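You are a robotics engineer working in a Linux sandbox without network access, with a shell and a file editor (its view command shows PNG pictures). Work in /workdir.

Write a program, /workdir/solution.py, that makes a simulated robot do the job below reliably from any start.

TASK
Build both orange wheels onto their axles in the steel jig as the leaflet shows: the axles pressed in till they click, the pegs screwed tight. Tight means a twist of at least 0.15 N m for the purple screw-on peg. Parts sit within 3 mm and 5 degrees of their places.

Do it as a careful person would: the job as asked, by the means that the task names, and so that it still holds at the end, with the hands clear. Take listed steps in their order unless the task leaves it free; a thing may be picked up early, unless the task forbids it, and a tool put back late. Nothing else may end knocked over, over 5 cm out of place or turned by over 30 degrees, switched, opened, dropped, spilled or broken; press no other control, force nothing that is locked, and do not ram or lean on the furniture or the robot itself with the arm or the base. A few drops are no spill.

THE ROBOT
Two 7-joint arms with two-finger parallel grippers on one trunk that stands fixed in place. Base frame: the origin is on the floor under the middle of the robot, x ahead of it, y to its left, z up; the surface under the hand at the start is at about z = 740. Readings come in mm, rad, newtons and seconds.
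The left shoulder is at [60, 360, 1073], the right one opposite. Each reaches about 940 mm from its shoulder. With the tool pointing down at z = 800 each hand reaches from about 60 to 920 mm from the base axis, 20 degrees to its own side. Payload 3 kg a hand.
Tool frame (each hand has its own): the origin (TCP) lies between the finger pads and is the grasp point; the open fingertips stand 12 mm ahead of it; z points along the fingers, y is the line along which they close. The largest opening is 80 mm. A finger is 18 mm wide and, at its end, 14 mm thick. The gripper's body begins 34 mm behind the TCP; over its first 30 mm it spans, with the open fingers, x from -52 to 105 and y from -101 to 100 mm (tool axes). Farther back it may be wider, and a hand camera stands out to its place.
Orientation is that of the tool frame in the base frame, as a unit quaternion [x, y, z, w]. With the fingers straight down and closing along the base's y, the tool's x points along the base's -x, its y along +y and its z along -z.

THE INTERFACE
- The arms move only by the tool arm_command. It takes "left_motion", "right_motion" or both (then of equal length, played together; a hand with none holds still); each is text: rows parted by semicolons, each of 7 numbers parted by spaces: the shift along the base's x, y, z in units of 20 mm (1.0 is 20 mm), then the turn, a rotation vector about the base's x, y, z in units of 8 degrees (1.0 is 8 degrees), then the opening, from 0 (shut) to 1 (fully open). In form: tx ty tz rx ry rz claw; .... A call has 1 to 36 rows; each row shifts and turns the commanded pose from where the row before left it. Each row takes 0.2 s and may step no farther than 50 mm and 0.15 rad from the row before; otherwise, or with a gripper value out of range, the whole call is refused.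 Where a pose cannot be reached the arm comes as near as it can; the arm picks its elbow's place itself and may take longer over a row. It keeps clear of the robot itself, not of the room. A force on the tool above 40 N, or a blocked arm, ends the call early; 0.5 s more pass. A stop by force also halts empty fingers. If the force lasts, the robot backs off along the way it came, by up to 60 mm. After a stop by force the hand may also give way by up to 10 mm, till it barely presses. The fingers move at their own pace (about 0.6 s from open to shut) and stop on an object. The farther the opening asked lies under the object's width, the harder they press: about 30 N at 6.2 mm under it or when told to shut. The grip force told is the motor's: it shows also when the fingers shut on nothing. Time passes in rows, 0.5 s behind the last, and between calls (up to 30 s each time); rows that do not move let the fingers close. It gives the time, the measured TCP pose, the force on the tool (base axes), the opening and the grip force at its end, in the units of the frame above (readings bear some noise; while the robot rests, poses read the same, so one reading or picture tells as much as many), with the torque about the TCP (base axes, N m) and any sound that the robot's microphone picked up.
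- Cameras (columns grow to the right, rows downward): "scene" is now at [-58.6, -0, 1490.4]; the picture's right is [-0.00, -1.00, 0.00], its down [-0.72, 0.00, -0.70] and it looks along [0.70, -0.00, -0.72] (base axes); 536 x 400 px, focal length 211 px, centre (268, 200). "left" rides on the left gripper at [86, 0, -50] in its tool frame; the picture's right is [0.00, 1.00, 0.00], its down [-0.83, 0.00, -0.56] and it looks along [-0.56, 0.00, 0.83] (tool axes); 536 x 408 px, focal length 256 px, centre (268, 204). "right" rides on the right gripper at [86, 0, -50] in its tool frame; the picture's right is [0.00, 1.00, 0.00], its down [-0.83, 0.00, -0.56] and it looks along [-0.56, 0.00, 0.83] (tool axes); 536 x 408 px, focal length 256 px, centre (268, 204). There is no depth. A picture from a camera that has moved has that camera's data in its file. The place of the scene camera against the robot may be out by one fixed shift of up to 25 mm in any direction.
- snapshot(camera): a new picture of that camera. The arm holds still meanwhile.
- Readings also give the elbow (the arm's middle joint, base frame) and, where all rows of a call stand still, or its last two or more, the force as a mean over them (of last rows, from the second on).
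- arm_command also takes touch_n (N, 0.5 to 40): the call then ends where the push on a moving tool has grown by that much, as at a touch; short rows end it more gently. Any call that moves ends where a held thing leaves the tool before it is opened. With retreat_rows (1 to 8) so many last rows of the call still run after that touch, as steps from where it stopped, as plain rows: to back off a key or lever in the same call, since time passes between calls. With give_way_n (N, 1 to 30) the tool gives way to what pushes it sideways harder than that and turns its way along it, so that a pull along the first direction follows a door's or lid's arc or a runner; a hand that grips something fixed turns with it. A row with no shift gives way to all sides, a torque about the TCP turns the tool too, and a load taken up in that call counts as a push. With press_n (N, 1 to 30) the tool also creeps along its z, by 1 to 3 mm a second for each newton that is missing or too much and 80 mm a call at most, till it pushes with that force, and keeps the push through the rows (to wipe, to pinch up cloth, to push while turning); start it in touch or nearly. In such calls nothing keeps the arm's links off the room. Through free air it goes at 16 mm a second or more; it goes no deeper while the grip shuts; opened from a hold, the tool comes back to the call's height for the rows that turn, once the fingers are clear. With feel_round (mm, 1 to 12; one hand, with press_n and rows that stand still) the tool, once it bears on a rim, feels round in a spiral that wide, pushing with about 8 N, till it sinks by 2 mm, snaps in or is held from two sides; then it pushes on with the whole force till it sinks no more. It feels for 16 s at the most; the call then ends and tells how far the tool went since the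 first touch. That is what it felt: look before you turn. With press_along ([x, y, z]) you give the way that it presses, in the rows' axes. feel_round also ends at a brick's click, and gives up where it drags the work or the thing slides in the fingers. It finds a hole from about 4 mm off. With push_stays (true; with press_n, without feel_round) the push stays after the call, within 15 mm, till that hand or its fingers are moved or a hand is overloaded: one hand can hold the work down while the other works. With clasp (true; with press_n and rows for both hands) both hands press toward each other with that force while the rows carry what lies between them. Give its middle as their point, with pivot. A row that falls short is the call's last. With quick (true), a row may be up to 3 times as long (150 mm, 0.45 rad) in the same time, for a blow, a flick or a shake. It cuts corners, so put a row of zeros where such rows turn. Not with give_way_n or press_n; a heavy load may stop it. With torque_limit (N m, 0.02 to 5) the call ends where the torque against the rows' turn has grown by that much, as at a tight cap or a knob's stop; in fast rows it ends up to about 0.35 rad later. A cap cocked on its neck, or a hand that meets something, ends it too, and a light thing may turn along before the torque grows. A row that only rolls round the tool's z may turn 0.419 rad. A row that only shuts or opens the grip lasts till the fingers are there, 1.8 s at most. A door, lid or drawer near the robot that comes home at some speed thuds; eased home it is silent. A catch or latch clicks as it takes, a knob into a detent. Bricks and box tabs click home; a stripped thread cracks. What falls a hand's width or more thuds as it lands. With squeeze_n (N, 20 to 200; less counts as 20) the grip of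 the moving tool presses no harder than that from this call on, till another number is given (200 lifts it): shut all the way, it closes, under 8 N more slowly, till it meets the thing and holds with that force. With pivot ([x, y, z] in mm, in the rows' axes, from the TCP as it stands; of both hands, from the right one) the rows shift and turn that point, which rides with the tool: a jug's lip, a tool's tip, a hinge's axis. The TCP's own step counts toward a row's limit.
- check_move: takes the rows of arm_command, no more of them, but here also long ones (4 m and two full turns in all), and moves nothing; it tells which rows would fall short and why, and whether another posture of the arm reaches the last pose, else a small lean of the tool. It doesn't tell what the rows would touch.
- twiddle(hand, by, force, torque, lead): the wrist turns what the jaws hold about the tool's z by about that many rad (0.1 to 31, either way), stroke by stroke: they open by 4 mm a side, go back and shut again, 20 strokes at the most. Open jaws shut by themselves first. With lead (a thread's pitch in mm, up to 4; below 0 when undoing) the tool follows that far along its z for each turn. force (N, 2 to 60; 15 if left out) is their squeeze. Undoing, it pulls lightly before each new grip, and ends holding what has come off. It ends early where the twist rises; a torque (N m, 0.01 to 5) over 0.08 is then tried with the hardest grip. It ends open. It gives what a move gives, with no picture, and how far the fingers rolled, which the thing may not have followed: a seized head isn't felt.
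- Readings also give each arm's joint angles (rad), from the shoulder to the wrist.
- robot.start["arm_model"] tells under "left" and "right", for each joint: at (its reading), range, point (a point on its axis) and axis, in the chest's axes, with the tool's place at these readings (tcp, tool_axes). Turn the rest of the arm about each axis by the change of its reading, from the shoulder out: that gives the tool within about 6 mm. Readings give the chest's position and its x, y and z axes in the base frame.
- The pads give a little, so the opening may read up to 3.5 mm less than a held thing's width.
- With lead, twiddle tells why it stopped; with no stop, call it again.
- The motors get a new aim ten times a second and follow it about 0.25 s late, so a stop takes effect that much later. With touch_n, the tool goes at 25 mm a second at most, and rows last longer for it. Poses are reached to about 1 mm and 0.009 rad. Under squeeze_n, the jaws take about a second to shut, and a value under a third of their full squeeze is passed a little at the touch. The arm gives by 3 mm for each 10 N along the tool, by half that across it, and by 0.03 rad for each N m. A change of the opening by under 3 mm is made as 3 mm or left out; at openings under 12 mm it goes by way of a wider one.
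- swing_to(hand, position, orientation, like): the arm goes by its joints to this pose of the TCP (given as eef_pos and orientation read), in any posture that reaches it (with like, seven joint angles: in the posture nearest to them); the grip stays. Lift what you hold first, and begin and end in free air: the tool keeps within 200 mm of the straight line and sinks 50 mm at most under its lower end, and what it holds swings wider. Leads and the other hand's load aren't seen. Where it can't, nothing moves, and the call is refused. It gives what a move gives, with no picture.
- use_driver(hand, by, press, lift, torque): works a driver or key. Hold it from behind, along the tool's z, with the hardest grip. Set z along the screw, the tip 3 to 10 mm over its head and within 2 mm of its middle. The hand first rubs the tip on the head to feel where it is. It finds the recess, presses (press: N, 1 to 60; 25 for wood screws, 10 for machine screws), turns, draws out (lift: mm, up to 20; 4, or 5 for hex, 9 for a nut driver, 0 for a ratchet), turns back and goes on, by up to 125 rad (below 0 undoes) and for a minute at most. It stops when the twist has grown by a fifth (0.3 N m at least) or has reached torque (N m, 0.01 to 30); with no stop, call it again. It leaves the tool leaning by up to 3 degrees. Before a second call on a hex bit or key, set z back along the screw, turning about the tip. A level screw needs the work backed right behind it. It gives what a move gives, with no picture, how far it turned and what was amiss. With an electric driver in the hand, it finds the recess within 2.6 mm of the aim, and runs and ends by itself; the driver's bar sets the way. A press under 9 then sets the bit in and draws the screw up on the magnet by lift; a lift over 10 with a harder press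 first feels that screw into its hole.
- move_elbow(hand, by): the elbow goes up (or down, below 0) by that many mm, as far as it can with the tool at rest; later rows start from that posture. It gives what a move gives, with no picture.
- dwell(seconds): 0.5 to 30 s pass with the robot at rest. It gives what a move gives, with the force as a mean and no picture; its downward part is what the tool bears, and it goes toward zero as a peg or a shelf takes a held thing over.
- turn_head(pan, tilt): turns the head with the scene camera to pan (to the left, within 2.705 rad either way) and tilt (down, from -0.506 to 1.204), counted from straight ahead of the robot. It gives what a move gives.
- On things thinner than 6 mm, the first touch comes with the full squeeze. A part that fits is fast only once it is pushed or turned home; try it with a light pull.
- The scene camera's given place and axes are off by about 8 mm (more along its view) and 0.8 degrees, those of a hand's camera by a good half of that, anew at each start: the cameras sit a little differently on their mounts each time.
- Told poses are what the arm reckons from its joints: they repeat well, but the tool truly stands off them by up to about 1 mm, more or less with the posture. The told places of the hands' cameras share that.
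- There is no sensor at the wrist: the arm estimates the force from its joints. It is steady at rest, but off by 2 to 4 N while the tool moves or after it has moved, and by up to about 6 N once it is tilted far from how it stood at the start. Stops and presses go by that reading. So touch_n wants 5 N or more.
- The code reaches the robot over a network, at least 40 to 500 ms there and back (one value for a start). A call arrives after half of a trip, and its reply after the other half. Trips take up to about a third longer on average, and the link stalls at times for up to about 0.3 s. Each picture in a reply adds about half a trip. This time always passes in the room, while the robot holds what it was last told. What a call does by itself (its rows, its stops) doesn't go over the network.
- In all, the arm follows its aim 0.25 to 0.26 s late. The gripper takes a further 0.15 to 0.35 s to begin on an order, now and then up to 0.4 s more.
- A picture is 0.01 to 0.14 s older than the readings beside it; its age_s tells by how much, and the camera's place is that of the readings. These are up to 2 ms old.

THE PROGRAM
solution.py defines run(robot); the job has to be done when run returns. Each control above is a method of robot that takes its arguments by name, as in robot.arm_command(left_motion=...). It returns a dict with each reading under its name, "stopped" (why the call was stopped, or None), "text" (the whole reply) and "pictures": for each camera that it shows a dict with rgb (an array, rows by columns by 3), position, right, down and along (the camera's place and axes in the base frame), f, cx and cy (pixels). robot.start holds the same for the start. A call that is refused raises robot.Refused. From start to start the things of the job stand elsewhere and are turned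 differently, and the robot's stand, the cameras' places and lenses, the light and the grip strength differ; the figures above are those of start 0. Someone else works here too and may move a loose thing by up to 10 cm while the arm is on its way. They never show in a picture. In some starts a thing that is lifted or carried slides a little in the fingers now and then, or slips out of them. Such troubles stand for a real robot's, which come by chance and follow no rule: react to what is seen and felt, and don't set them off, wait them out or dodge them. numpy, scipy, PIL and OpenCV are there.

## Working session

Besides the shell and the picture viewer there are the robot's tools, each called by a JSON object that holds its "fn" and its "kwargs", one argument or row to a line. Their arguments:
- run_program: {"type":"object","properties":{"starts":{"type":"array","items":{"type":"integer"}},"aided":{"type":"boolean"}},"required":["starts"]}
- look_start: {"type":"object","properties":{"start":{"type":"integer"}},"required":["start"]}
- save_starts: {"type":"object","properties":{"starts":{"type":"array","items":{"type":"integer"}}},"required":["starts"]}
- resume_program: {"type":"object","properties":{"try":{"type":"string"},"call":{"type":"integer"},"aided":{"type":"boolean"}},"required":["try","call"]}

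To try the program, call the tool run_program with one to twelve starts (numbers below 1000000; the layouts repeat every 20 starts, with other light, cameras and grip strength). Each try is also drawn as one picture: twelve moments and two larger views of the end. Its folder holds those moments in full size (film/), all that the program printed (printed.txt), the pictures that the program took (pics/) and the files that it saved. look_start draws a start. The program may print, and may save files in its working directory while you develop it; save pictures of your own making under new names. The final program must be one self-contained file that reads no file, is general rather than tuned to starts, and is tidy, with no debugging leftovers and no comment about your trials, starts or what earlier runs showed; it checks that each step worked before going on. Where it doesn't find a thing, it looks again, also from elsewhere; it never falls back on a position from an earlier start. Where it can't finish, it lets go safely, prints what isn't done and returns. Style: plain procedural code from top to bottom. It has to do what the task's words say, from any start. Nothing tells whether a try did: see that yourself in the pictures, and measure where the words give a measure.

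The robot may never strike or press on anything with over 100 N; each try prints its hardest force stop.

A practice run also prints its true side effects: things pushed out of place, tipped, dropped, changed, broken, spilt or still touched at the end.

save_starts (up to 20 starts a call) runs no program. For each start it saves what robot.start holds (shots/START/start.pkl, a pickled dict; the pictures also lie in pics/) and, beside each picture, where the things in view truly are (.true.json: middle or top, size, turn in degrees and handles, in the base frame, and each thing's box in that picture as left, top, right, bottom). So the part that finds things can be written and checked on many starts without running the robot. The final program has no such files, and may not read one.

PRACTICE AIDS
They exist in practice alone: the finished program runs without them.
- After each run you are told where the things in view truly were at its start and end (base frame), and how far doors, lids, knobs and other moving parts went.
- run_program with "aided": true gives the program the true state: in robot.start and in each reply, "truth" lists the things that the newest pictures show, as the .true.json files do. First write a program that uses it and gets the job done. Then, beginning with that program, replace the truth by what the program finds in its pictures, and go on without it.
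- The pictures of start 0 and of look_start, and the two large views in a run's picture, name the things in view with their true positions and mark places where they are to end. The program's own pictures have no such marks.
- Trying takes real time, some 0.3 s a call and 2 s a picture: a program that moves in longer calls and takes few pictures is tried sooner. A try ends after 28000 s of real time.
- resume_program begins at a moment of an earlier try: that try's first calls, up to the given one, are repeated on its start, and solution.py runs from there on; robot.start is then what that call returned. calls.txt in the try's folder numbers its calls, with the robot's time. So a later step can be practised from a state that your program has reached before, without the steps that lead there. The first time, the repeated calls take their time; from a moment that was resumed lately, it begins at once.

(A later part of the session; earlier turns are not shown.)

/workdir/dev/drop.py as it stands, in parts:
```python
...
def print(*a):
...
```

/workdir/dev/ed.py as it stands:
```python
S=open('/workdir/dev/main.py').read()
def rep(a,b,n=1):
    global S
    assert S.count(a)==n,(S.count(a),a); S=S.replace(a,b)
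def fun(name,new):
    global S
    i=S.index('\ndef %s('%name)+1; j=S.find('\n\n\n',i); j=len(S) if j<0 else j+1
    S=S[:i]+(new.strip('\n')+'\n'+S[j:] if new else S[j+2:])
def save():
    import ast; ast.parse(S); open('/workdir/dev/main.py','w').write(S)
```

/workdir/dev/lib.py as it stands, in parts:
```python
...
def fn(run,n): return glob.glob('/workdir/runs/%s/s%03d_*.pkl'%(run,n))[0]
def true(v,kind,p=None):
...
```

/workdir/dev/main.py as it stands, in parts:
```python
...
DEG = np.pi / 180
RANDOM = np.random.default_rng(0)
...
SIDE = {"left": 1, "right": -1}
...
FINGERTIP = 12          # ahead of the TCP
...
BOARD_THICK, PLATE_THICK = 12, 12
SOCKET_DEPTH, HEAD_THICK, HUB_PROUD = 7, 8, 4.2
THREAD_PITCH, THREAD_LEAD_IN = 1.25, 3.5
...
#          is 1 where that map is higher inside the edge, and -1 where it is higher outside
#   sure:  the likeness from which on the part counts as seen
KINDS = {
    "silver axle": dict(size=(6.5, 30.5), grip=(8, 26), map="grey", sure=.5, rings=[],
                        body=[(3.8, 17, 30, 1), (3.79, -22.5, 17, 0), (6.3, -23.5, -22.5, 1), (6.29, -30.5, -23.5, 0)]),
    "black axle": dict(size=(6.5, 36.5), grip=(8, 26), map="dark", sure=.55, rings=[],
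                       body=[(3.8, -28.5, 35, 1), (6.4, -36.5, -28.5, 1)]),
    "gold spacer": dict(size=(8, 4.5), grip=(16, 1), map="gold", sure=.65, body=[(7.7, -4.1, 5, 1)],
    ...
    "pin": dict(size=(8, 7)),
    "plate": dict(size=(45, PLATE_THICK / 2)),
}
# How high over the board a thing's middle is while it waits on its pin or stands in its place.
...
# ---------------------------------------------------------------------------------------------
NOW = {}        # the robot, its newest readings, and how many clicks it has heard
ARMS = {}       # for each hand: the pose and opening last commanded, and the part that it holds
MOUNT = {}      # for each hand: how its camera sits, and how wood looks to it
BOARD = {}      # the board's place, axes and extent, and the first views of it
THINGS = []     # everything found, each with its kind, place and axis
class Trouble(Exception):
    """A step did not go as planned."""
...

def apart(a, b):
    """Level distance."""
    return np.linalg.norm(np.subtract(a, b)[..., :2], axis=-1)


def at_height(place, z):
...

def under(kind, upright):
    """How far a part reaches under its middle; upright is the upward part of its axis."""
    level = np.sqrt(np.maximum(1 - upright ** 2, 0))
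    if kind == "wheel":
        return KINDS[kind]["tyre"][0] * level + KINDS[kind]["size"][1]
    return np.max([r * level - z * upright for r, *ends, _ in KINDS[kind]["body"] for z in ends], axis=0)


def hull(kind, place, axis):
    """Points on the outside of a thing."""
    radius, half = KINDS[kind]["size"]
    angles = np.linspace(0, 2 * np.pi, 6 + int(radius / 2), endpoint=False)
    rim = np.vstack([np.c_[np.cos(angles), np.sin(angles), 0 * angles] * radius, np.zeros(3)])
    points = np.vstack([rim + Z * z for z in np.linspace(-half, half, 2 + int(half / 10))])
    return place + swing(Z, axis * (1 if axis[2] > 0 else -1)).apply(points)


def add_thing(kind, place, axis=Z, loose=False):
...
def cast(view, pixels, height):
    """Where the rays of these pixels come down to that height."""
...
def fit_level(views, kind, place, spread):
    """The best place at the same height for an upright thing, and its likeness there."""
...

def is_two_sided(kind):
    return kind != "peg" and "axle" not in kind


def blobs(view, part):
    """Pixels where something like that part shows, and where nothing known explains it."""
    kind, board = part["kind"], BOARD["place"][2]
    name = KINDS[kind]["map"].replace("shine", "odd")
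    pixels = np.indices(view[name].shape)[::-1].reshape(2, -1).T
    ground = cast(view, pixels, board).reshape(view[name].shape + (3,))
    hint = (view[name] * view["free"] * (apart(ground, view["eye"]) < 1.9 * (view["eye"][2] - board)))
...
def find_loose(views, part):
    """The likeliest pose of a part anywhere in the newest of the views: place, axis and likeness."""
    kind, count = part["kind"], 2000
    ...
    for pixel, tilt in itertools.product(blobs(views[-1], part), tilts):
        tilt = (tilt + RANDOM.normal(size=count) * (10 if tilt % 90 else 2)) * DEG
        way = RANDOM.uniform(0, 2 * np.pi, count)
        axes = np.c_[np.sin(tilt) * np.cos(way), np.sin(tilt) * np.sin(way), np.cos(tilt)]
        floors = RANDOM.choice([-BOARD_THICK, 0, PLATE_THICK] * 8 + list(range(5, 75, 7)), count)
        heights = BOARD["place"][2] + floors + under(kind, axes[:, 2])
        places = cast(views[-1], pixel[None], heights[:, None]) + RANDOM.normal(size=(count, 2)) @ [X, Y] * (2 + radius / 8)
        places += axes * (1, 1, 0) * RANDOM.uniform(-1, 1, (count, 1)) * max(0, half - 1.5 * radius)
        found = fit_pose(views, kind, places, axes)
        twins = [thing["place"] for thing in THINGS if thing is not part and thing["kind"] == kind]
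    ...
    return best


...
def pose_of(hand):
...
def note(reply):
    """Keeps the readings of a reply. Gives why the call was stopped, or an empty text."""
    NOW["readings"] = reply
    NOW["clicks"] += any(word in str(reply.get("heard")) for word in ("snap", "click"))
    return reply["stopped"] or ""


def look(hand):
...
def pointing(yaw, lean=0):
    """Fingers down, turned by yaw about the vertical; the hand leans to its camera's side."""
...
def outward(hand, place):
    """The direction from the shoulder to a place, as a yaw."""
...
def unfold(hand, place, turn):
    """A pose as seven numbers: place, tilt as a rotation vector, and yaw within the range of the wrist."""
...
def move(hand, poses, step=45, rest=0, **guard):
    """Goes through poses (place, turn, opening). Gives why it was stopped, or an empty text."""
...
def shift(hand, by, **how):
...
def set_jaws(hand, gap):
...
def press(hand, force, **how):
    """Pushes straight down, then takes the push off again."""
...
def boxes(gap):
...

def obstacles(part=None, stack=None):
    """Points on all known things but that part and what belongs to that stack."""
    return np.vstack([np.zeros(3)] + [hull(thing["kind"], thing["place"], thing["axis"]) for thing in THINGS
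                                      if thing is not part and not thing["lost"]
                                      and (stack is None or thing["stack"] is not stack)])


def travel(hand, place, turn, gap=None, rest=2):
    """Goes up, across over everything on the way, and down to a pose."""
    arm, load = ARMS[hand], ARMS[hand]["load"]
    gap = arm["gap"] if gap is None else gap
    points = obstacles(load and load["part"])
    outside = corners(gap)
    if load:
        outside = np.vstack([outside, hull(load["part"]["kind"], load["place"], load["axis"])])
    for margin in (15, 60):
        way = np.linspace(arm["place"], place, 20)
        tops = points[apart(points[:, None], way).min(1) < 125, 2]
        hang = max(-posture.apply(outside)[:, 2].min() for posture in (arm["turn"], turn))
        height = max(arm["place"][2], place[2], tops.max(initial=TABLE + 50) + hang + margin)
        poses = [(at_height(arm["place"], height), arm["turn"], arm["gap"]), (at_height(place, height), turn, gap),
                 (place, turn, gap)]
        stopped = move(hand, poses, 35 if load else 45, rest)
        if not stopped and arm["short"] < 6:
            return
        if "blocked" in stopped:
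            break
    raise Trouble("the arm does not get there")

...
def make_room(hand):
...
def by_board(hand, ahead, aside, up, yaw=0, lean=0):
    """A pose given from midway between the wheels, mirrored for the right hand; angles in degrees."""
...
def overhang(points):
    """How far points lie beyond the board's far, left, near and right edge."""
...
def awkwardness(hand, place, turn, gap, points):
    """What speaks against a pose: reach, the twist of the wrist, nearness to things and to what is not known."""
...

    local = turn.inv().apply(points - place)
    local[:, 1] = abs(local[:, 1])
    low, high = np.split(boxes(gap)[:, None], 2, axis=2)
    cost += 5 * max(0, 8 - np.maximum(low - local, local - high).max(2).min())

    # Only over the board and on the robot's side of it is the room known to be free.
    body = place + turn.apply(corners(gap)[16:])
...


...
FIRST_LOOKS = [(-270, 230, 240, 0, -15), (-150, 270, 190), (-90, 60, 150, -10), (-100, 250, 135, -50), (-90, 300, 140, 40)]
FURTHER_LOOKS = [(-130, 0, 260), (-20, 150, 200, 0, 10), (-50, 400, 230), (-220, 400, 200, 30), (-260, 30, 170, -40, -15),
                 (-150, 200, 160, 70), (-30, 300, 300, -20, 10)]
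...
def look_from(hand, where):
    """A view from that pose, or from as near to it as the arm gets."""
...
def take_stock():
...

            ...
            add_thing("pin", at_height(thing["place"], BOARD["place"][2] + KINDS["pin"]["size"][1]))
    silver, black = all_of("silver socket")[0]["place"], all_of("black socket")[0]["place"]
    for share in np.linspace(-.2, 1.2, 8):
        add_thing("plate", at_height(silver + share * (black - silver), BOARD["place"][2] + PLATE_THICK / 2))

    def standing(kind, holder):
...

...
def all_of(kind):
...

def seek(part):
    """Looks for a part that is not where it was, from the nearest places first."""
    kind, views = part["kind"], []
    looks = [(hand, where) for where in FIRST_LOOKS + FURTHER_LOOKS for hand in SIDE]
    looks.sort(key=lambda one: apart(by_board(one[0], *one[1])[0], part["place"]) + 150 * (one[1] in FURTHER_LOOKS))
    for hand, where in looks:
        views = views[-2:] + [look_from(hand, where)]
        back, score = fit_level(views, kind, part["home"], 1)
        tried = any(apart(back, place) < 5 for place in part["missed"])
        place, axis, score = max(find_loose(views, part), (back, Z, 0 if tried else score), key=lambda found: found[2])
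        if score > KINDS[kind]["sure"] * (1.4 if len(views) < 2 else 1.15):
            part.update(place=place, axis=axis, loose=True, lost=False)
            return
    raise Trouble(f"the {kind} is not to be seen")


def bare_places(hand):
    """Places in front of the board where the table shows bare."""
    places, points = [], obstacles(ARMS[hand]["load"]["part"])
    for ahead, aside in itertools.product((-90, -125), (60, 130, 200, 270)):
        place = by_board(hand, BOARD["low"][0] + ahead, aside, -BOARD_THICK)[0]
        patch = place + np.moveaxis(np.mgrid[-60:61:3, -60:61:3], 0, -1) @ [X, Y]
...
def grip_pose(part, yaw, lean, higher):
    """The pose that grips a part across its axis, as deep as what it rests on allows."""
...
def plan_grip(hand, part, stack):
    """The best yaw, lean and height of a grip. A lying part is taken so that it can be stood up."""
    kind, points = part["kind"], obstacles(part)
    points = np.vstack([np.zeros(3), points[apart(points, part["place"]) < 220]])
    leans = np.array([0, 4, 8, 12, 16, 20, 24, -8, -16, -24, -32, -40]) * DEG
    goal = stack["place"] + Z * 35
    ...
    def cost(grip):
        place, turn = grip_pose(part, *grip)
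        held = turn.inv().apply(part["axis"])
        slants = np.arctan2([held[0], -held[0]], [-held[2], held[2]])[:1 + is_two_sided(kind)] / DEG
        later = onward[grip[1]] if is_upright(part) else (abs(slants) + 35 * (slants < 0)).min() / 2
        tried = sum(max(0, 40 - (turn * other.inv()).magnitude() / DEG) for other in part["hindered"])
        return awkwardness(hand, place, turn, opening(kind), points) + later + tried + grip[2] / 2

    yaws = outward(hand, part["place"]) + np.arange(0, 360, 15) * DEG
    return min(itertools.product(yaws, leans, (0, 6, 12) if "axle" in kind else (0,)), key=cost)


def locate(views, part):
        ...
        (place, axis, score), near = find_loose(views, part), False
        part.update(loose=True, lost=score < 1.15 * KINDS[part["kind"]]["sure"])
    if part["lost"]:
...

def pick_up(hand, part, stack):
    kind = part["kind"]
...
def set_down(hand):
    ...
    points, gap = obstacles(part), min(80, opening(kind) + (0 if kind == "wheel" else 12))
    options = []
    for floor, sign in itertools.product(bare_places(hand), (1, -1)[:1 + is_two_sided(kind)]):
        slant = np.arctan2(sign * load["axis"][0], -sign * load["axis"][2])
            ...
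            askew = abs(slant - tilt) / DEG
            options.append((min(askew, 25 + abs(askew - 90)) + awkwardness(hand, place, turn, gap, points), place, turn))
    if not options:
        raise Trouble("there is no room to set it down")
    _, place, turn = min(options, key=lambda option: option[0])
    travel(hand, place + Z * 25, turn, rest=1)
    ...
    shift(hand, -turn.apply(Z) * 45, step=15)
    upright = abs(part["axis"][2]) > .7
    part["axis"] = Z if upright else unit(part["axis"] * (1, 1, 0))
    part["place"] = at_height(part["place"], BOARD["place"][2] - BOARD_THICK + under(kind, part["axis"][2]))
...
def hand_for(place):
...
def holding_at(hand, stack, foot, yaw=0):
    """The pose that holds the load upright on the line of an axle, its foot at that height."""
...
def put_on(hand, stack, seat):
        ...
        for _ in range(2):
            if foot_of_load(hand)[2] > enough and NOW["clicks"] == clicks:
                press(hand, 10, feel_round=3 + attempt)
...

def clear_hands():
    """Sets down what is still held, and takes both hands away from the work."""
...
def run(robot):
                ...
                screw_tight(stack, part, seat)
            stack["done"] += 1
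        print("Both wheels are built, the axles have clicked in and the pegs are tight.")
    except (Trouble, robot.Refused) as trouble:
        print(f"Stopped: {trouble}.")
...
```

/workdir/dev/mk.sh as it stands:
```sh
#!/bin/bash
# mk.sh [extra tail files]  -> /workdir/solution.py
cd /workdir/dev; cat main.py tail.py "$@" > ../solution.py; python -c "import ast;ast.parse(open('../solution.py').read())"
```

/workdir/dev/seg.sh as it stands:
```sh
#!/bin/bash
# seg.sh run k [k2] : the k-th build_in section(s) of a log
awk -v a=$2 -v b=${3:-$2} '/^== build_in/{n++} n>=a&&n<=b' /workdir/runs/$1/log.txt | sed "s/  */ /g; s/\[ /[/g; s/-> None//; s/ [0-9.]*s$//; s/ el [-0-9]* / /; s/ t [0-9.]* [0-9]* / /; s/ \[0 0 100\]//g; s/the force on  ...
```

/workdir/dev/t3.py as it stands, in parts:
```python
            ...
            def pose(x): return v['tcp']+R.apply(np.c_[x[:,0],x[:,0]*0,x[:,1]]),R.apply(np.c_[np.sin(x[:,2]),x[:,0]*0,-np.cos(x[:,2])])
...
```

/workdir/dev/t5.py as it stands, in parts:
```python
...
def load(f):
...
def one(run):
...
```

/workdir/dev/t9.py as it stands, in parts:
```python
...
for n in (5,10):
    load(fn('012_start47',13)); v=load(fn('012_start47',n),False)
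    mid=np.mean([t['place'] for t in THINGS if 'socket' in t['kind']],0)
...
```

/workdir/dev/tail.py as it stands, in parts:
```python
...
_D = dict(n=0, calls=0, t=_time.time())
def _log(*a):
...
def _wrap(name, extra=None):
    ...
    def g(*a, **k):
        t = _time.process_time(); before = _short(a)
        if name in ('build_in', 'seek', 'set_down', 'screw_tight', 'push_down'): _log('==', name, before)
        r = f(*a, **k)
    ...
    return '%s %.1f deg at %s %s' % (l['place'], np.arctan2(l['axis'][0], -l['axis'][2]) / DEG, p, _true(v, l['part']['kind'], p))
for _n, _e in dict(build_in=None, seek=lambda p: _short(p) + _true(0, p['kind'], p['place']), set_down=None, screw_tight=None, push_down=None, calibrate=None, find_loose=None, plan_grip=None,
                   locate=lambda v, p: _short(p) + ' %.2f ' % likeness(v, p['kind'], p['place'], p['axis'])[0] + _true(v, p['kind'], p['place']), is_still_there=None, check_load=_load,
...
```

View /workdir/pics/plate.png

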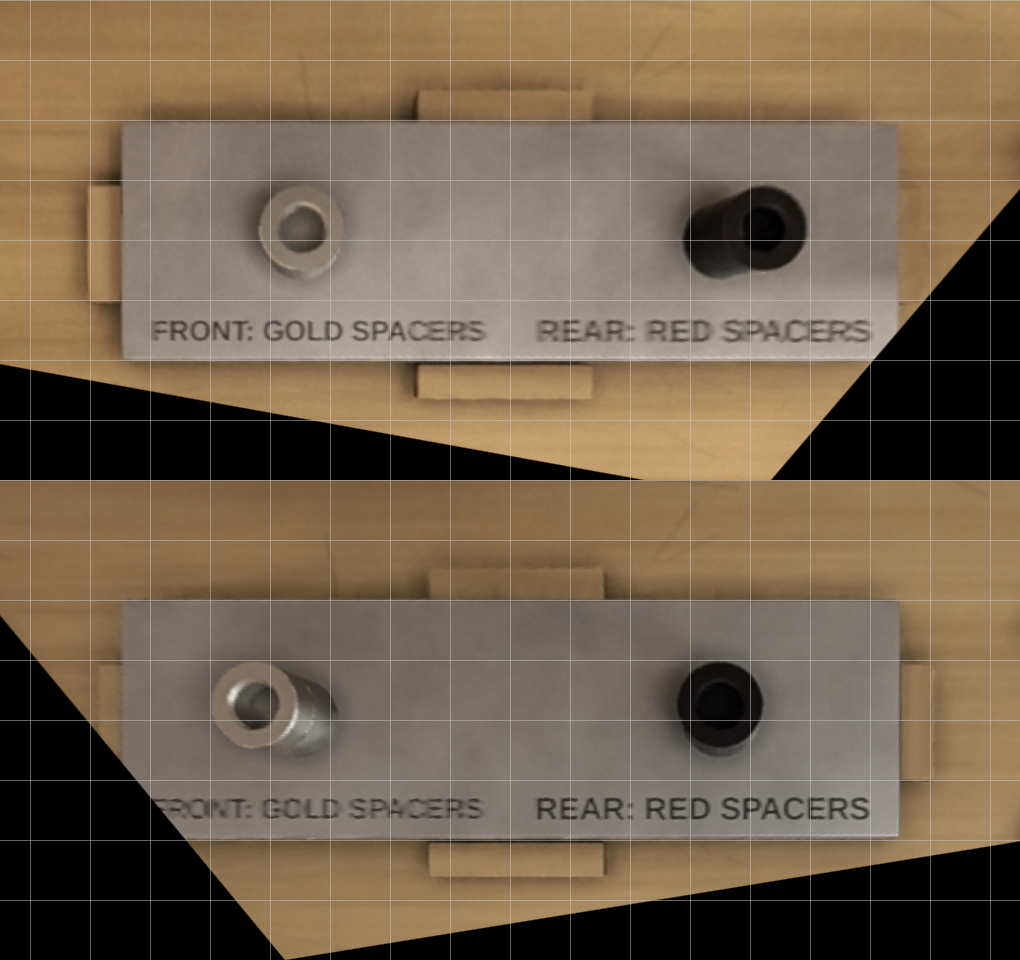

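```bash
cd /workdir/dev && export OMP_NUM_THREADS=1 OPENBLAS_NUM_THREADS=1 && cat ../runs/01[012]_*/log.txt | grep -o "heard=.*" | sed 's/ fingers.*//' | sort | uniq -c; python - <<'E'
from ed import *
rep('''map="grey", sure=.5,''','''map="grey", sure=.37,''')
rep('''    "plate": dict(size=(45, PLATE_THICK / 2)),
''','')
rep('''SOCKET_DEPTH, HEAD_THICK''','''JIG = [(40, 130, PLATE_THICK), (51, 30, 8), (20, 141, 8)]       # plate and cleats: half width, half length, height
SOCKET_DEPTH, HEAD_THICK''')
rep('''NOW = {}        # the robot, its newest readings, and how many clicks it has heard''','''NOW = {}        # the robot, its newest readings, and how many axles have been heard to click in''')
rep('''BOARD = {}      # the board's place, axes and extent, and the first views of it''','''BOARD = {}      # the board's place, axes and extent, points on the jig, and the first views''')
rep('''    rim = np.vstack([np.c_[np.cos(angles), np.sin(angles), 0 * angles] * radius, np.zeros(3)])
    points = np.vstack([rim + Z * z''','''    disc = np.vstack([np.zeros(3)] + [heading(angles) * r for r in np.arange(radius, 0, -20)])
    points = np.vstack([disc + Z * z''')
rep('''def apart(a, b):''','''def heading(yaws):
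    return np.c_[np.cos(yaws), np.sin(yaws), 0 * yaws]


def apart(a, b):''')
# find_loose seeds
rep('''        way = RANDOM.uniform(0, 2 * np.pi, count)
        axes = np.c_[np.sin(tilt) * np.cos(way), np.sin(tilt) * np.sin(way), np.cos(tilt)]
''','''        axes = np.sin(tilt) * heading(RANDOM.uniform(0, 2 * np.pi, count)) + np.cos(tilt) * Z
''')
rep('''RANDOM.normal(size=count) * (10 if''','''RANDOM.normal(size=(count, 1)) * (10 if''')
rep('''        places = cast(views[-1], pixel[None], heights[:, None]) + RANDOM.normal(size=(count, 2)) @ [X, Y] * (2 + radius / 8)
        places += axes * (1, 1, 0) * RANDOM.uniform(-1, 1, (count, 1)) * max(0, half - 1.5 * radius)
''','''        shown = axes * RANDOM.uniform(-1, 1, (count, 1)) * max(0, half - radius)
        places = cast(views[-1], pixel[None], heights[:, None] + shown[:, 2:]) - shown
        places += RANDOM.normal(size=(count, 2)) @ [X, Y] * (1 + radius / 7)
''')
rep('''    NOW["clicks"] += any(word in str(reply.get("heard")) for word in ("snap", "click"))
''','''    heard = str(reply.get("heard"))
    NOW["clicks"] += ("snap" in heard or "click" in heard) - ("pop" in heard)
''')
rep("NOW[\"clicks\"] == clicks","NOW[\"clicks\"] <= clicks",2)
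fun('obstacles','''
def obstacles(part=None, stack=None):
    """Points on all known things but that part and what belongs to that stack."""
    things = [thing for thing in THINGS if thing is not part and not thing["lost"]]
    return np.vstack([BOARD.get("jig", np.zeros(3))] + [hull(thing["kind"], thing["place"], thing["axis"])
                     for thing in things if stack is None or thing["stack"] is not stack])


def round_about(part, over=0):
    """Points on what is near a part and higher than that; also under it, for the hand comes straight down."""
    points, board = obstacles(part), BOARD["place"][2]
    points = points[(apart(points, part["place"]) < 220) & (points[:, 2] > board + over)]
    points = np.vstack([points - Z * down for down in (0, 25, 50)])
    return np.vstack([np.zeros(3), points[points[:, 2] > board]])


def clearances(place, turn, gap, points):
    """How near each box of the hand comes to the points."""
    local = turn.inv().apply(points - place).T
    local[1] = abs(local[1])
    low, high = np.split(boxes(gap)[..., None], 2, axis=1)
    return np.maximum(low - local, local - high).max(1).min(1)


def is_clear(place, turn, gap, part):
    """Whether the hand gets down to a pose by a part without touching any of the tall things."""
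    return clearances(place, turn, gap, round_about(part, 25))[:-1].min() > 3
''')
rep('''
    local = turn.inv().apply(points - place)
    local[:, 1] = abs(local[:, 1])
    low, high = np.split(boxes(gap)[:, None], 2, axis=2)
    cost += 5 * max(0, 8 - np.maximum(low - local, local - high).max(2).min())
''','''    cost += 5 * max(0, 8 - clearances(place, turn, gap, points).min())
''')
rep('''    silver, black = all_of("silver socket")[0]["place"], all_of("black socket")[0]["place"]
    for share in np.linspace(-.2, 1.2, 8):
        add_thing("plate", at_height(silver + share * (black - silver), BOARD["place"][2] + PLATE_THICK / 2))
''','''    between = (all_of("silver socket")[0]["place"] + all_of("black socket")[0]["place"]) / 2
    grid = [(x, y, top) for wide, long, top in JIG
            for x in np.linspace(-wide, wide, wide // 5) for y in np.linspace(-long, long, long // 5)]
    BOARD["jig"] = at_height(between, BOARD["place"][2]) + grid @ BOARD["axes"]
''')
fun('seek','''
def seek(part):
    """Looks for a part that is not where it was, from the nearest places first."""
    kind, sure, views = part["kind"], KINDS[part["kind"]]["sure"], []
    looks = [(hand, where) for where in FIRST_LOOKS + FURTHER_LOOKS for hand in SIDE]
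    looks.sort(key=lambda one: apart(by_board(one[0], *one[1])[0], part["place"]) + 150 * (one[1] in FURTHER_LOOKS))
    for hand, where in looks:
        views = views[-2:] + [look_from(hand, where)]
        if is_shiny(kind) and len(views) < 3:
            continue
        back, at_home = fit_level(views, kind, part["home"], 1)
        at_home *= all(apart(back, place) > 5 for place in part["missed"])
        if "axle" in kind and at_home > KINDS[kind]["sure in holder"]:
            part.update(place=part["home"], axis=Z, loose=False, lost=False)
            return
        place, axis, score = max(find_loose(views, part), (back, Z, at_home), key=lambda found: found[2])
        if score > sure * (1.4 if len(views) < 2 else 1.15):
            part.update(place=place, axis=axis, loose=True, lost=False)
            return
    raise Trouble(f"the {kind} is not to be seen")
''')
rep('KINDS[kind]["sure in holder"]','KINDS[kind]["sunk"]')
rep('''map="grey", sure=.37,''','''map="grey", sure=.37, sunk=.15,''')
rep('''map="dark", sure=.55,''','''map="dark", sure=.55, sunk=.6,''')
rep('''#   sure:  the likeness from which on the part counts as seen''','''#   sure:  the likeness from which on the part counts as seen;  sunk: the same in its holder''')
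rep('''def is_two_sided(kind):
    return kind != "peg" and "axle" not in kind


''','')
rep('''def under(kind, upright):''','''def is_two_sided(kind):
    return kind != "peg" and "axle" not in kind


def is_shiny(kind):
    """Such a part mirrors what is round it, so that one view does not tell where it is."""
    return KINDS[kind]["map"] in ("grey", "shine")


def under(kind, upright):''')
rep('''    kind, points = part["kind"], obstacles(part)
    points = np.vstack([np.zeros(3), points[apart(points, part["place"]) < 220]])
''','''    kind, points = part["kind"], round_about(part)
''')
rep('''lost=score < 1.15 * KINDS[part["kind"]]["sure"])''','''lost=is_shiny(part["kind"]) or score < 1.15 * KINDS[part["kind"]]["sure"])''')
rep('''        place, turn = grip_pose(part, *grip)
        part["hindered"].append(turn)
        if part["loose"]:
            twist = unfold(hand, place, turn)[6] - outward(hand, place) + SIDE[hand] * 45 * DEG
            travel(hand, place + Z * 90, turn * Rot.from_rotvec(Z * np.sign(twist) * 60 * DEG), 70)
            views.append(look(hand))
        travel(hand, place + Z * 55, turn, max(gap, 45))
        views.append(look(hand))
''','''        place, turn = grip_pose(part, *grip)
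        if part["loose"] and (len(part["hindered"]) > 1 or not is_clear(place, turn, gap, part)):
            draw_aside(hand, part)
            raise Trouble("it lay where the fingers had no room")
        part["hindered"].append(turn)
        if part["loose"]:
            twist = unfold(hand, place, turn)[6] - outward(hand, place) + SIDE[hand] * 45 * DEG
            views.append(look_at(hand, part, place + Z * 90, turn * Rot.from_rotvec(Z * np.sign(twist) * 60 * DEG), 70))
        views.append(look_at(hand, part, place + Z * 55, turn, max(gap, 45)))
''')
rep('''def pick_up(hand, part, stack):''','''def look_at(hand, part, place, turn, gap):
    """A view from that pose, or from as much higher as keeps the hand off the things round the part."""
    while not is_clear(place, turn, gap, part):
        place = place + Z * 10
    travel(hand, place, turn, gap)
    return look(hand)


def draw_aside(hand, part):
    """Draws a part that cannot be gripped where it lies to open ground, under the shut fingertips."""
    points = round_about(part)
    top = part["place"] + Z * under(part["kind"], -part["axis"][2])
    turns = [pointing(yaw * DEG, lean * DEG) for yaw in range(0, 360, 15) for lean in (0, 15, -15, -30)]
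    poses = [(top - FINGERTIP * turn.apply(Z), turn) for turn in turns]
    poses.sort(key=lambda pose: awkwardness(hand, *pose, 0, points) + 100 * pose[1].apply(Z)[2])
    ways = sorted(heading(np.arange(0, 360, 20) * DEG) * 35, key=lambda way: max(0, overhang(top + way).max() + 30)
                  - sum(apart(points, top + share * way).min() for share in (.3, .6, 1)))
    for way, (place, turn) in itertools.product(ways[:4], poses[:20]):
        if all(is_clear(place + share * way - Z * 5, turn, 0, part) for share in (0, .5, 1)):
            break
    else:
        raise Trouble("the fingers do not get at it")
    part.update(lost=True, hindered=[])
    travel(hand, place + Z * 20, turn, 0)
    shift(hand, -Z * 25, step=3, touch_n=5)
    shift(hand, way, step=3, press_n=5, press_along=[0, 0, -1])
    shift(hand, Z * 20, step=5)


def pick_up(hand, part, stack):''')
# set_down
rep('''    options = []
    for floor, sign in''','''    steady = .8 * np.arctan2(*KINDS[kind]["size"]) / DEG      # a part less askew than this rights itself
    options = []
    for floor, sign in''')
rep('''            options.append((min(askew, 25 + abs(askew - 90)) + awkwardness(hand, place, turn, gap, points), place, turn))''',
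'''            cost = 20 * askew / steady if askew < steady else 40 + abs(askew - 90)
            options.append((cost + awkwardness(hand, place, turn, gap, points), place, turn, askew < steady))''')
rep('''    _, place, turn = min(options''','''    _, place, turn, upright = min(options''')
rep('''    upright = abs(part["axis"][2]) > .7
''','')
save()
E
W=170 ./seg.sh 012_start57 4 | grep -v "^[0-9]" | head -24; cat t5.py
```

```text
      2 heard=pop
     52 heard=snap
     10 heard=thud
== build_in (<black [666.3 -134. ]> red spacer 782.24)
 # plan_grip (right <red spacer [695.9 -328.4 766.7]> <black [666.3 -134. ]>) -> (5.81 0.00 0)
 # locate ((v26) <red spacer [695.9 -328.4 766.7]>) -> True <red spacer [696.1 -328.6 766.7]> 1.32 TRUE [696. -329. 767.5] tilt 0
 # pick_up (right <red spacer [695.9 -328.4 766.7]> <black [666.3 -134. ]>)  [-0.4 0. 2.2] -0.1 deg
PRINT The red spacer for the black axle: it slipped out of the fingers.
== seek (<red spacer [691.3 -300.2 874.4]>)
 # find_loose ((v27) <red spacer [691.3 -300.2 874.4]>) -> ([706.5 -316.9 759.9] [0.7 0.7 0.2] 1.19)
 # seek (<red spacer [691.3 -300.2 874.4]>)  <red spacer [706.5 -316.9 759.9] [67 71 21]>TRUE [706. -318. 760.] tilt 90
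 # plan_grip (right <red spacer [706.5 -316.9 759.9] [67 71 21]> <black [666.3 -134. ]>) -> (0.07 0.28 0)
 # locate ((v28 v29) <red spacer [706.5 -316.9 759.9] [67 71 21]>) -> True <red spacer [706. -317.7 759.3] [72 70 3]> 1.05 TRUE [706. -318. 760.] tilt 90
 # is_still_there (v30 <red spacer [706. -317.7 759.3] [72 70 3]>) -> True
 # pick_up (right <red spacer [706.5 -316.9 759.9] [67 71 21]> <black [666.3 -134. ]>)  [1.8 -0. 6.5] -104.0 deg
== set_down (right)
 # set_down (right) 
 # plan_grip (right <red spacer [435.6 -331.8 746.9] [56 -83 0]> <black [666.3 -134. ]>) -> (0.08 0.35 0)
 # locate ((v31 v32) <red spacer [435.6 -331.8 746.9] [56 -83 0]>) -> True <red spacer [435.4 -331.6 747.3] [56 -83 1]> 1.28 TRUE [436. -332. 748.] tilt 90
 # is_still_there (v33 <red spacer [435.4 -331.6 747.3] [56 -83 1]>) -> True
 # pick_up (right <red spacer [435.6 -331.8 746.9] [56 -83 0]> <black [666.3 -134. ]>)  [2.1 -0. 7. ] -109.4 deg
== set_down (right)
 # set_down (right) 
 # plan_grip (right <red spacer [472.7 -122.9 746.9] [86 -50 0]> <black [666.3 -134. ]>) -> (0.52 0.35 0)
 # locate ((v34 v35) <red spacer [472.7 -122.9 746.9] [86 -50 0]>) -> True <red spacer [473. -122.7 747.4] [87 -50 1]> 1.28 TRUE [473. -123. 748.] tilt 90
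 # is_still_there (v36 <red spacer [473. -122.7 747.4] [87 -50 1]>) -> True
 # pick_up (right <red spacer [472.7 -122.9 746.9] [86 -50 0]> <black [666.3 -134. ]>)  [2.6 0. 7. ] -109.4 deg
import main,pickle,glob,time,sys
from main import *
from geo2 import board
cv2.setNumThreads(1)
np.set_printoptions(precision=1,suppress=True,linewidth=220)
def load(f):
    d=pickle.load(open(f,'rb')); h=d['hand']; r=d['read']
    v=read_picture(h,d['pic'],np.array(r[h+'_eef_pos']),Rot.from_quat(r[h+'_orientation']),r[h+'_finger_gap'])
    v.update(rgb=d['pic']['rgb'],truth=d.get('truth'),file=f,tag=d['tag']); return v
def one(run):
    for k in(NOW,ARMS,MOUNT,BOARD,THINGS): k.clear()
    F=sorted(glob.glob(run+'/s*.pkl')); Q=[F[i] for i in(0,1,0,3,4,5,6,1,7,8,9,10)]
    main.travel=lambda *a,**k:None; main.make_room=lambda h:None; main.look=lambda h:load(Q.pop(0))
    t=time.time(); find_board(); take_stock(); t=time.time()-t
    T=sum([v['truth'] for v in BOARD['views']],[]); o=[]
    for th in THINGS:
        c=[u for u in T if all(w in u['name'] for w in th['kind'].split())]
        if 'socket' in th['kind']: c=[dict(centre=board(run)+[-50,70 if 'silver' in th['kind'] else -70,773],tilt=0)]
        if c:
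            u=min(c,key=lambda u:np.linalg.norm(u['centre']-th['place'])); e=th['place']-u['centre']
            if th['kind']=='peg' or abs(e).max()>1.5: o.append(f"{th['kind']} {e} {th['axis']} {u['tilt']}")
    st=[plan_stack("silver", "gold spacer"), plan_stack("black", "red spacer")]; g=[]; t2=time.time()
    for th in THINGS:
        if 'grip' in KINDS[th['kind']]:
            h=hand_for(th['place']); s=st[0 if th['kind'][:4] in('silv','gold') else 1 if th['kind'][:3] in('bla','red') else h=='right']
            y,l,hi=plan_grip(h,th,s); y=wrap(y-outward(h,th['place']))
            if abs(y)+abs(l)+hi>.01: g.append(f"{th['kind'][:4]}{h[0]}({y/DEG:.0f},{l/DEG:.0f},{hi})")
    return f"{run[-2:]} {t:.0f}s {time.time()-t2:.0f}s {BOARD['place']} {o}\n    {' '.join(g)}"
if __name__=='__main__':
    from multiprocessing import Pool
    for o in Pool(2).imap(one,sorted(glob.glob('../runs/008*'+(sys.argv+[''])[1]))): print(o)
```

```bash
cd /workdir/dev && export OMP_NUM_THREADS=1 OPENBLAS_NUM_THREADS=1 && python - <<'E'
from ed import *
rep('''def clear_hands():''','''def keep_home(stacks):
    """If an axle has been heard to pop out, presses on one after the other till it has clicked in again."""
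    built = [stack for stack in stacks if stack["done"]]
    for stack in built:
        if NOW["clicks"] < len(built):
            hand, pegged = stack["hand"], stack["mark"]["kind"] == "peg"
            top = stack["mark"]["place"] + Z * KINDS["peg"]["size"][1] if pegged else at_height(stack["place"], stack["tip"])
            make_room(hand)
            travel(hand, top + Z * (FINGERTIP + 20), pointing(outward(hand, top)), 10 * pegged)
            shift(hand, -Z * 22, step=4, touch_n=8)
            press(hand, 25)
    if NOW["clicks"] < len(built):
        raise Trouble("an axle has come out of its socket")


def clear_hands():''')
rep('''            stack["done"] += 1
''','''            stack["done"] += 1
            keep_home(stacks)
''')
save()
E
cat > t8.py <<'E'
from lib import *
K='silver axle'
for run,ns in (('012_start47',(15,14)),('012_start54',(15,16,14)),('012_start54',(17,15,14))):
    vs=[load(fn(run,n)) for n in ns]; load(fn(run,14))
    BOARD['views']=[load(fn(run,k),False) for k in range(3,13)]
    p,tilt=true(vs[0],K)[0]; part=all_of(K)[0]; part['missed']=[]
    for _ in range(3):
        f=find_loose(vs,part); print(run,ns,'found',f[0]-p,f[1],'%.2f'%f[2])
K='black axle'
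for run in sorted(glob.glob('/workdir/runs/012_*')):
    run=run.split('/')[-1]; load(fn(run,13)); part=all_of(K)[0]; h=hand_for(part['place'])
    BOARD['views']=[load(fn(run,k),False) for k in range(3,13)]
    own=sorted(BOARD['views'],key=lambda v:apart(v['tcp'],part['home']))[:3]
    out='%s full %.2f %s'%(run,fit_level(own,K,part['home'],1)[1],[round(fit_level([v],K,part['home'],1)[1],2) for v in own])
    later=[load(f,False) for f in sorted(glob.glob('/workdir/runs/%s/s*_lookfrom.pkl'%run))[10:][-5:]]
    later=[min(later,key=lambda v:apart(v['tcp'],o['tcp'])) for o in own if later and min(apart(v['tcp'],o['tcp']) for v in later)<3]
    if later: out+=' empty %s'%([round(fit_level([v],K,part['home'],1)[1],2) for v in later])
    print(out.replace('np.float64',''))
E
python t8.py; python t5.py
```

```text
012_start47 (15, 14) found [-0.3  0.  -0.9] [0. 0. 1.] 0.60
012_start47 (15, 14) found [-0.3 -0.  -0.9] [0. 0. 1.] 0.60
012_start47 (15, 14) found [-0.2 -0.  -0.9] [0. 0. 1.] 0.60
012_start54 (15, 16, 14) found [-0.2  0.5 -0.5] [0. 0. 1.] 0.52
012_start54 (15, 16, 14) found [-0.2  0.5 -0.5] [0. 0. 1.] 0.52
012_start54 (15, 16, 14) found [-0.2  0.5 -0.5] [0. 0. 1.] 0.52
012_start54 (17, 15, 14) found [-0.1  0.5 -0.8] [0. 0. 1.] 0.60
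012_start54 (17, 15, 14) found [-0.1  0.5 -0.8] [0. 0. 1.] 0.60
012_start54 (17, 15, 14) found [-0.1  0.5 -0.8] [0. 0. 1.] 0.60
012_start46 full 0.75 [(0.79), (0.79), (0.72)] empty [(0.0)]
012_start47 full 0.71 [(0.83), (0.74), (0.68)] empty [(0.77)]
012_start48 full 0.74 [(0.81), (0.91), (0.7)]
012_start50 full 0.73 [(0.84), (0.85), (0.63)] empty [(0.04)]
012_start51 full 0.67 [(0.79), (0.72), (0.61)]
012_start54 full 0.75 [(1.03), (0.82), (0.69)]
012_start56 full 0.68 [(0.72), (0.76), (0.52)]
012_start57 full 0.67 [(0.76), (0.78), (0.46)] empty [(0.04), (0.13)]
012_start58 full 0.67 [(0.94), (0.75), (0.45)] empty [(0.92), (0.14)]
012_start59 full 0.71 [(1.05), (0.76), (0.52)]
012_start60 full 0.63 [(0.7), (0.73), (0.26)]
012_start61 full 0.67 [(0.89), (0.76), (0.46)]
22 27s 2s [743.5  36.2 751.5] ['peg [ 0.   0.1 -0. ] [0. 0. 1.] 0', 'peg [ 0.2 -0.1 -0.2] [0. 0. 1.] 0']
    bearl(0,-8,0) bearr(-15,0,0) goldl(15,0,0) goldr(15,0,0) red r(-45,4,0) red l(15,0,0) silvr(0,0,6)
23 29s 2s [744.1  34.8 752.1] ['peg [ 0.4 -0.3  0. ] [0. 0. 1.] 0', 'peg [0.5 0.1 0.5] [0. 0. 1.] 0']
    bearr(-15,0,0) goldr(15,0,0) red r(-45,4,0) pegl(30,0,0) silvr(0,0,6)
24 25s 2s [696.4 -14.5 751.9] ['peg [ 0.6 -0.5  0.5] [0. 0. 1.] 0', 'peg [ 0.1 -0.   0.4] [0. 0. 1.] 0']
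    goldl(-15,0,0) goldr(-15,0,0) red l(15,0,0) red r(-45,0,0) pegl(90,16,0) pegr(-75,0,0) silvr(0,0,6)
26 26s 2s [696.1  84.7 751.9] ['peg [-0.1 -0.6 -0.1] [0. 0. 1.] 0', 'peg [ 0.9 -1.2 -0. ] [ 0.1 -1.   0. ] 90']
    red r(15,0,0) pegl(60,0,0) pegr(15,-32,0) corel(60,0,0) corer(-15,0,0) silvr(0,0,6)
27 29s 2s [794.2  36.8 751.2] ['peg [-0.1  0.8 -0.4] [0. 0. 1.] 0', 'peg [ 0.3 -0.2 -0.2] [0. 0. 1.] 0']
    bearr(-45,0,0) bearl(30,0,0) goldr(-15,0,0) red l(-30,0,0) pegl(60,0,0) silvr(0,4,6)
28 27s 2s [801.5  86.4 752.2] ['peg [-0.2  1.1  1.2] [0. 0. 1.] 0', 'peg [ 0.4 -0.2  0.4] [0. 0. 1.] 0']
    bearl(15,0,0) goldr(15,8,0) red l(-30,0,0) red r(-15,0,0) pegl(45,0,0) pegr(-75,0,0) corer(-15,0,0) corel(0,4,0) silvr(0,8,6)
29 33s 2s [839.3 -14.4 751.1] ['peg [-0.2  0.2 -0.2] [0. 0. 1.] 0', 'peg [ 0.2 -0.2 -0.2] [0. 0. 1.] 0']
    wheel(0,8,0) wheer(0,4,0) goldl(15,0,0) goldr(-15,0,0) red l(45,4,0) red r(-75,4,0) silvr(0,12,6) blacl(0,16,0)
31 27s 2s [696.1 -59.5 751.4] ['peg [0.7 0.7 0. ] [0. 0. 1.] 0', 'peg [ 0.8  0.  -0.2] [0. 0. 1.] 0']
    bearl(-15,0,0) goldl(-15,0,0) red l(15,0,0) pegl(90,0,0) pegr(-75,0,0) corel(75,0,0) silvr(0,0,6)
32 27s 2s [848.1  32.2 751.8] ['peg [-3.5 -4.  12.2] [-1.  0. -0.] 90', 'peg [ 0.6 -1.   0.5] [0. 0. 1.] 0']
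    wheer(0,8,0) wheel(0,4,0) bearr(-15,0,0) goldr(-15,8,0) red r(30,0,0) pegl(0,24,0) pegr(-75,0,0) corer(0,4,0) silvr(0,16,6) blacl(0,12,0)
33 26s 2s [748.5  32.4 751.6] ['peg [-0.1 -5.  11.6] [-1.   0.1 -0. ] 90', 'peg [ 0.6  0.3 -0.2] [0. 0. 1.] 0']
    bearr(-15,0,0) goldl(15,0,0) goldr(15,0,0) red r(-45,4,0) pegl(0,24,0) silvr(0,0,6)
35 25s 2s [696.2  83.2 751.7] ['peg [ 0.2 -0.2  0. ] [0. 0. 1.] 0', 'peg [-0.3 -0.   0. ] [-1. -0. -0.] 90']
    red r(15,0,0) pegl(60,8,0) pegr(0,24,0) corer(-15,0,0) corel(60,0,0) silvr(0,0,6)
37 24s 2s [795.7 -61.2 751.8] ['peg [ 0.9  0.8 -0.3] [-0.1  1.   0. ] 90', 'peg [0.8 0.3 0.4] [0. 0. 1.] 0']
    goldl(-15,0,0) red r(-30,0,0) red l(15,4,0) pegl(0,-32,0) pegr(-75,0,0) corel(-30,0,0) silvr(0,0,6) blacl(0,4,0)
```

```bash
cd /workdir/dev && python - <<'E'
from ed import *
rep('sunk=.6,','sunk=.45,')
rep('''        if "axle" in kind and at_home > KINDS[kind]["sunk"]:
            part.update(place=part["home"], axis=Z, loose=False, lost=False)
            return
        place, axis, score = max(find_loose(views, part), (back, Z, at_home), key=lambda found: found[2])
''','''        place, axis, score = max(find_loose(views, part), (back, Z, at_home), key=lambda found: found[2])
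        if "axle" in kind and at_home > max(KINDS[kind]["sunk"], score - .3):
            part.update(place=part["home"], axis=Z, loose=False, lost=False)
            return
''')
rep('''            part["hindered"].append(turn)
            raise Trouble("something is in the way of the hand")''','''            part["hindered"].append(turn)
            part["lost"] = len(part["hindered"]) > 1 and not part["loose"]
            raise Trouble("something is in the way of the hand")''')
save()
E
```

```text
(no output)
```

{"fn": "save_starts", "kwargs": {
  "starts": [62,63,64,65,66,67,68,69,70,71,77,79]
}}

```text
shots/62: start.pkl, pics/000_scene.true.json, pics/000_right.true.json, pics/000_left.true.json
shots/63: start.pkl, pics/000_scene.true.json, pics/000_right.true.json, pics/000_left.true.json
shots/64: start.pkl, pics/000_scene.true.json, pics/000_right.true.json, pics/000_left.true.json
shots/65: start.pkl, pics/000_scene.true.json, pics/000_right.true.json, pics/000_left.true.json
shots/66: start.pkl, pics/000_scene.true.json, pics/000_right.true.json, pics/000_left.true.json
shots/67: start.pkl, pics/000_scene.true.json, pics/000_right.true.json, pics/000_left.true.json
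shots/68: start.pkl, pics/000_scene.true.json, pics/000_right.true.json, pics/000_left.true.json
shots/69: start.pkl, pics/000_scene.true.json, pics/000_right.true.json, pics/000_left.true.json
shots/70: start.pkl, pics/000_scene.true.json, pics/000_right.true.json, pics/000_left.true.json
shots/71: start.pkl, pics/000_scene.true.json, pics/000_right.true.json, pics/000_left.true.json
shots/77: start.pkl, pics/000_scene.true.json, pics/000_right.true.json, pics/000_left.true.json
shots/79: start.pkl, pics/000_scene.true.json, pics/000_right.true.json, pics/000_left.true.json
```

```bash
cd /workdir/dev && cat > keys.py <<'E'
import pickle,sys
print('\n\n_KEYS =',{int(s):(lambda d:list(d['left_eef_pos']))(pickle.load(open('/workdir/shots/%s/start.pkl'%s,'rb'))) for s in sys.argv[1:]})
E
python keys.py 62 63 64 65 66 67 68 69 70 71 77 79 > plan.py; cat >> plan.py <<'E'
# start: {number of the build_in call: (share of the way, tilt)}
_PLAN = {62: {1: (0, 0), 4: (.15, 60), 12: (.55, 0), 15: (.55, 0)},
         63: {1: (.15, 0), 5: (.55, 0), 7: (.15, 60), 10: (.3, 0)},
         64: {1: (.3, 25), 3: (.15, 70), 11: (.8, 0)},
         65: {1: (.15, 25), 2: (.55, 0), 8: (.55, 0), 14: (.55, 0)},
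         66: {1: (.55, 0), 2: (.3, 25), 6: (.3, 0), 16: (.55, 0)},
         67: {1: (.8, 0), 2: (0, 0), 7: (.8, 0), 9: (.8, 0)},
         68: {1: (.03, 0), 2: (.03, 0), 3: (.8, 0), 15: (.8, 0)},
         69: {1: (.55, 25), 4: (.8, 0), 5: (.8, 0), 10: (.55, 0)},
         70: {1: (.95, 0), 2: (.95, 0), 7: (.97, 0), 12: (.95, 0)},
         71: {1: (0, 10), 9: (.97, 0), 13: (.95, 0), 16: (.95, 0)},
         77: {}, 79: {}}
_TORQUE, _POP = 79, 77
E
cat > drop.py <<'E'


# ---- forced drops ----
def _start(): return min(_KEYS, key=lambda s: np.linalg.norm(np.subtract(_KEYS[s], _D['key'])))
_put_on, _screw, _build, _clear, _keep = put_on, screw_tight, build_in, clear_hands, keep_home
def put_on(hand, stack, seat):
    part = ARMS[hand]['load']['part']; plan = _PLAN[_start()]
    if _D['k'] in plan and not part.get('tested'):
        part['tested'] = True; share, tilt = plan[_D['k']]
        arm = ARMS[hand]; goal, turn = holding_at(hand, stack, stack['tip'] + 12 - 30 * ('axle' in part['kind']))
        top = at_height(arm['place'], goal[2]); gap = KINDS[part['kind']]['grip'][0] + 4
        at = top + share * (goal - top)
        print('FORCED', part['kind'], '%s/%s' % (share, tilt))
        move(hand, [(top, arm['turn'], 0), (at, arm['turn'] * Rot.from_rotvec(Y * tilt * DEG), 0)], 35)
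        part.update(place=at, lost=True); arm['load'] = None
        move(hand, [(at + Z * 10 + (goal - top) * .1 * (.9 > share > .1), arm['turn'], gap)], 8)
        raise Trouble('dropped')
    return _put_on(hand, stack, seat)
def screw_tight(stack, peg, seat):
    if not _PLAN[_start()]: _screw(stack, peg, seat)
def build_in(stack, kind, seat):
    _D['k'] = _D.get('k', 0) + 1
    if _D['k'] > max(_PLAN[_start()], default=99): raise Trouble('test over')
    if stack.get('dead'): _log('== build_in (<dead [0 0]> %s 0.0)' % kind); return
    try: return _build(stack, kind, seat)
    except Trouble as t:
        print('GIVEN UP', t); stack['dead'] = True; NOW['clicks'] += 'axle' in kind; _clear()
def keep_home(stacks):
    if _start() == _POP and _D['k'] in (10, 16):
        stack = stacks[_D['k'] == 10]; hand = stack['hand']; make_room(hand); p = at_height(stack['place'], stack['steps'][4][1] + 22) + Y * SIDE[hand] * 80
        travel(hand, p, pointing(0), 0)
        for k in range(14):
            if NOW['clicks'] == 2: shift(hand, -Y * SIDE[hand] * 1.5 + Z * .5)
        print('GIVEN pop test', k, NOW['clicks']); move(hand, [(p, pointing(0), 0)])
    _keep(stacks)
def print(*a):
    _log('PRINT', *a)
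    if 'GIVEN' in str(a) or not _PLAN[_start()]: _b.print(*a)
def clear_hands():
    if _start() == _TORQUE:
        for peg in all_of('peg'):
            hand = peg['stack']['hand']; make_room(hand); way = 1 if hand == 'right' else -1
            turn = pointing(outward(hand, peg['place'])); travel(hand, peg['place'] + Z * 60, turn, 47)
            move(hand, [(peg['place'] + Z * 13, turn, 47)], 5, touch_n=6); set_jaws(hand, 0)
            for k in range(22):
                note(NOW['robot'].dwell(seconds=.5)); _log('TORQUE', hand, '%.1f' % (unfold(hand, *pose_of(hand))[6] / DEG), NOW['readings'][hand + '_ft_torque'])
                move(hand, [(ARMS[hand]['place'], Rot.from_rotvec(Z * way * (1.5 if k < 8 else 5) * DEG) * ARMS[hand]['turn'], 0)])
            set_jaws(hand, 47); shift(hand, Z * 60)
    _clear()
E
sed -i "s/if name in ('build_in', 'seek', 'set_down', 'screw_tight', 'push_down')/if name in ('build_in', 'seek', 'set_down', 'screw_tight', 'push_down', 'draw_aside')/; s/set_down=None, screw_tight=None/set_down=None, draw_aside=None, screw_tight=None/" tail.py; head -c 700 plan.py; ./mk.sh plan.py drop.py
```

```text
_KEYS = {62: [555.6, 208.2, 1053.3], 63: [536.2, 216.2, 1074.4], 64: [636.4, 235.6, 993.7], 65: [445.5, 286.8, 1062.8], 66: [544.3, 378.2, 1057.9], 67: [603.5, 332.8, 993.0], 68: [484.8, 294.5, 1059.6], 69: [645.7, 206.6, 1042.3], 70: [569.2, 184.2, 1088.2], 71: [665.9, 142.5, 1004.4], 77: [624.0, 212.5, 1052.2], 79: [639.4, 188.3, 992.7]}
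# start: {number of the build_in call: (share of the way, tilt)}
_PLAN = {62: {1: (0, 0), 4: (.15, 60), 12: (.55, 0), 15: (.55, 0)},
         63: {1: (.15, 0), 5: (.55, 0), 7: (.15, 60), 10: (.3, 0)},
         64: {1: (.3, 25), 3: (.15, 70), 11: (.8, 0)},
         65: {1: (.15, 25), 2: (.55, 0), 8: (.55, 0), 14: (.55, 0)},
         66: {1: (.55, 0), 2: (
```

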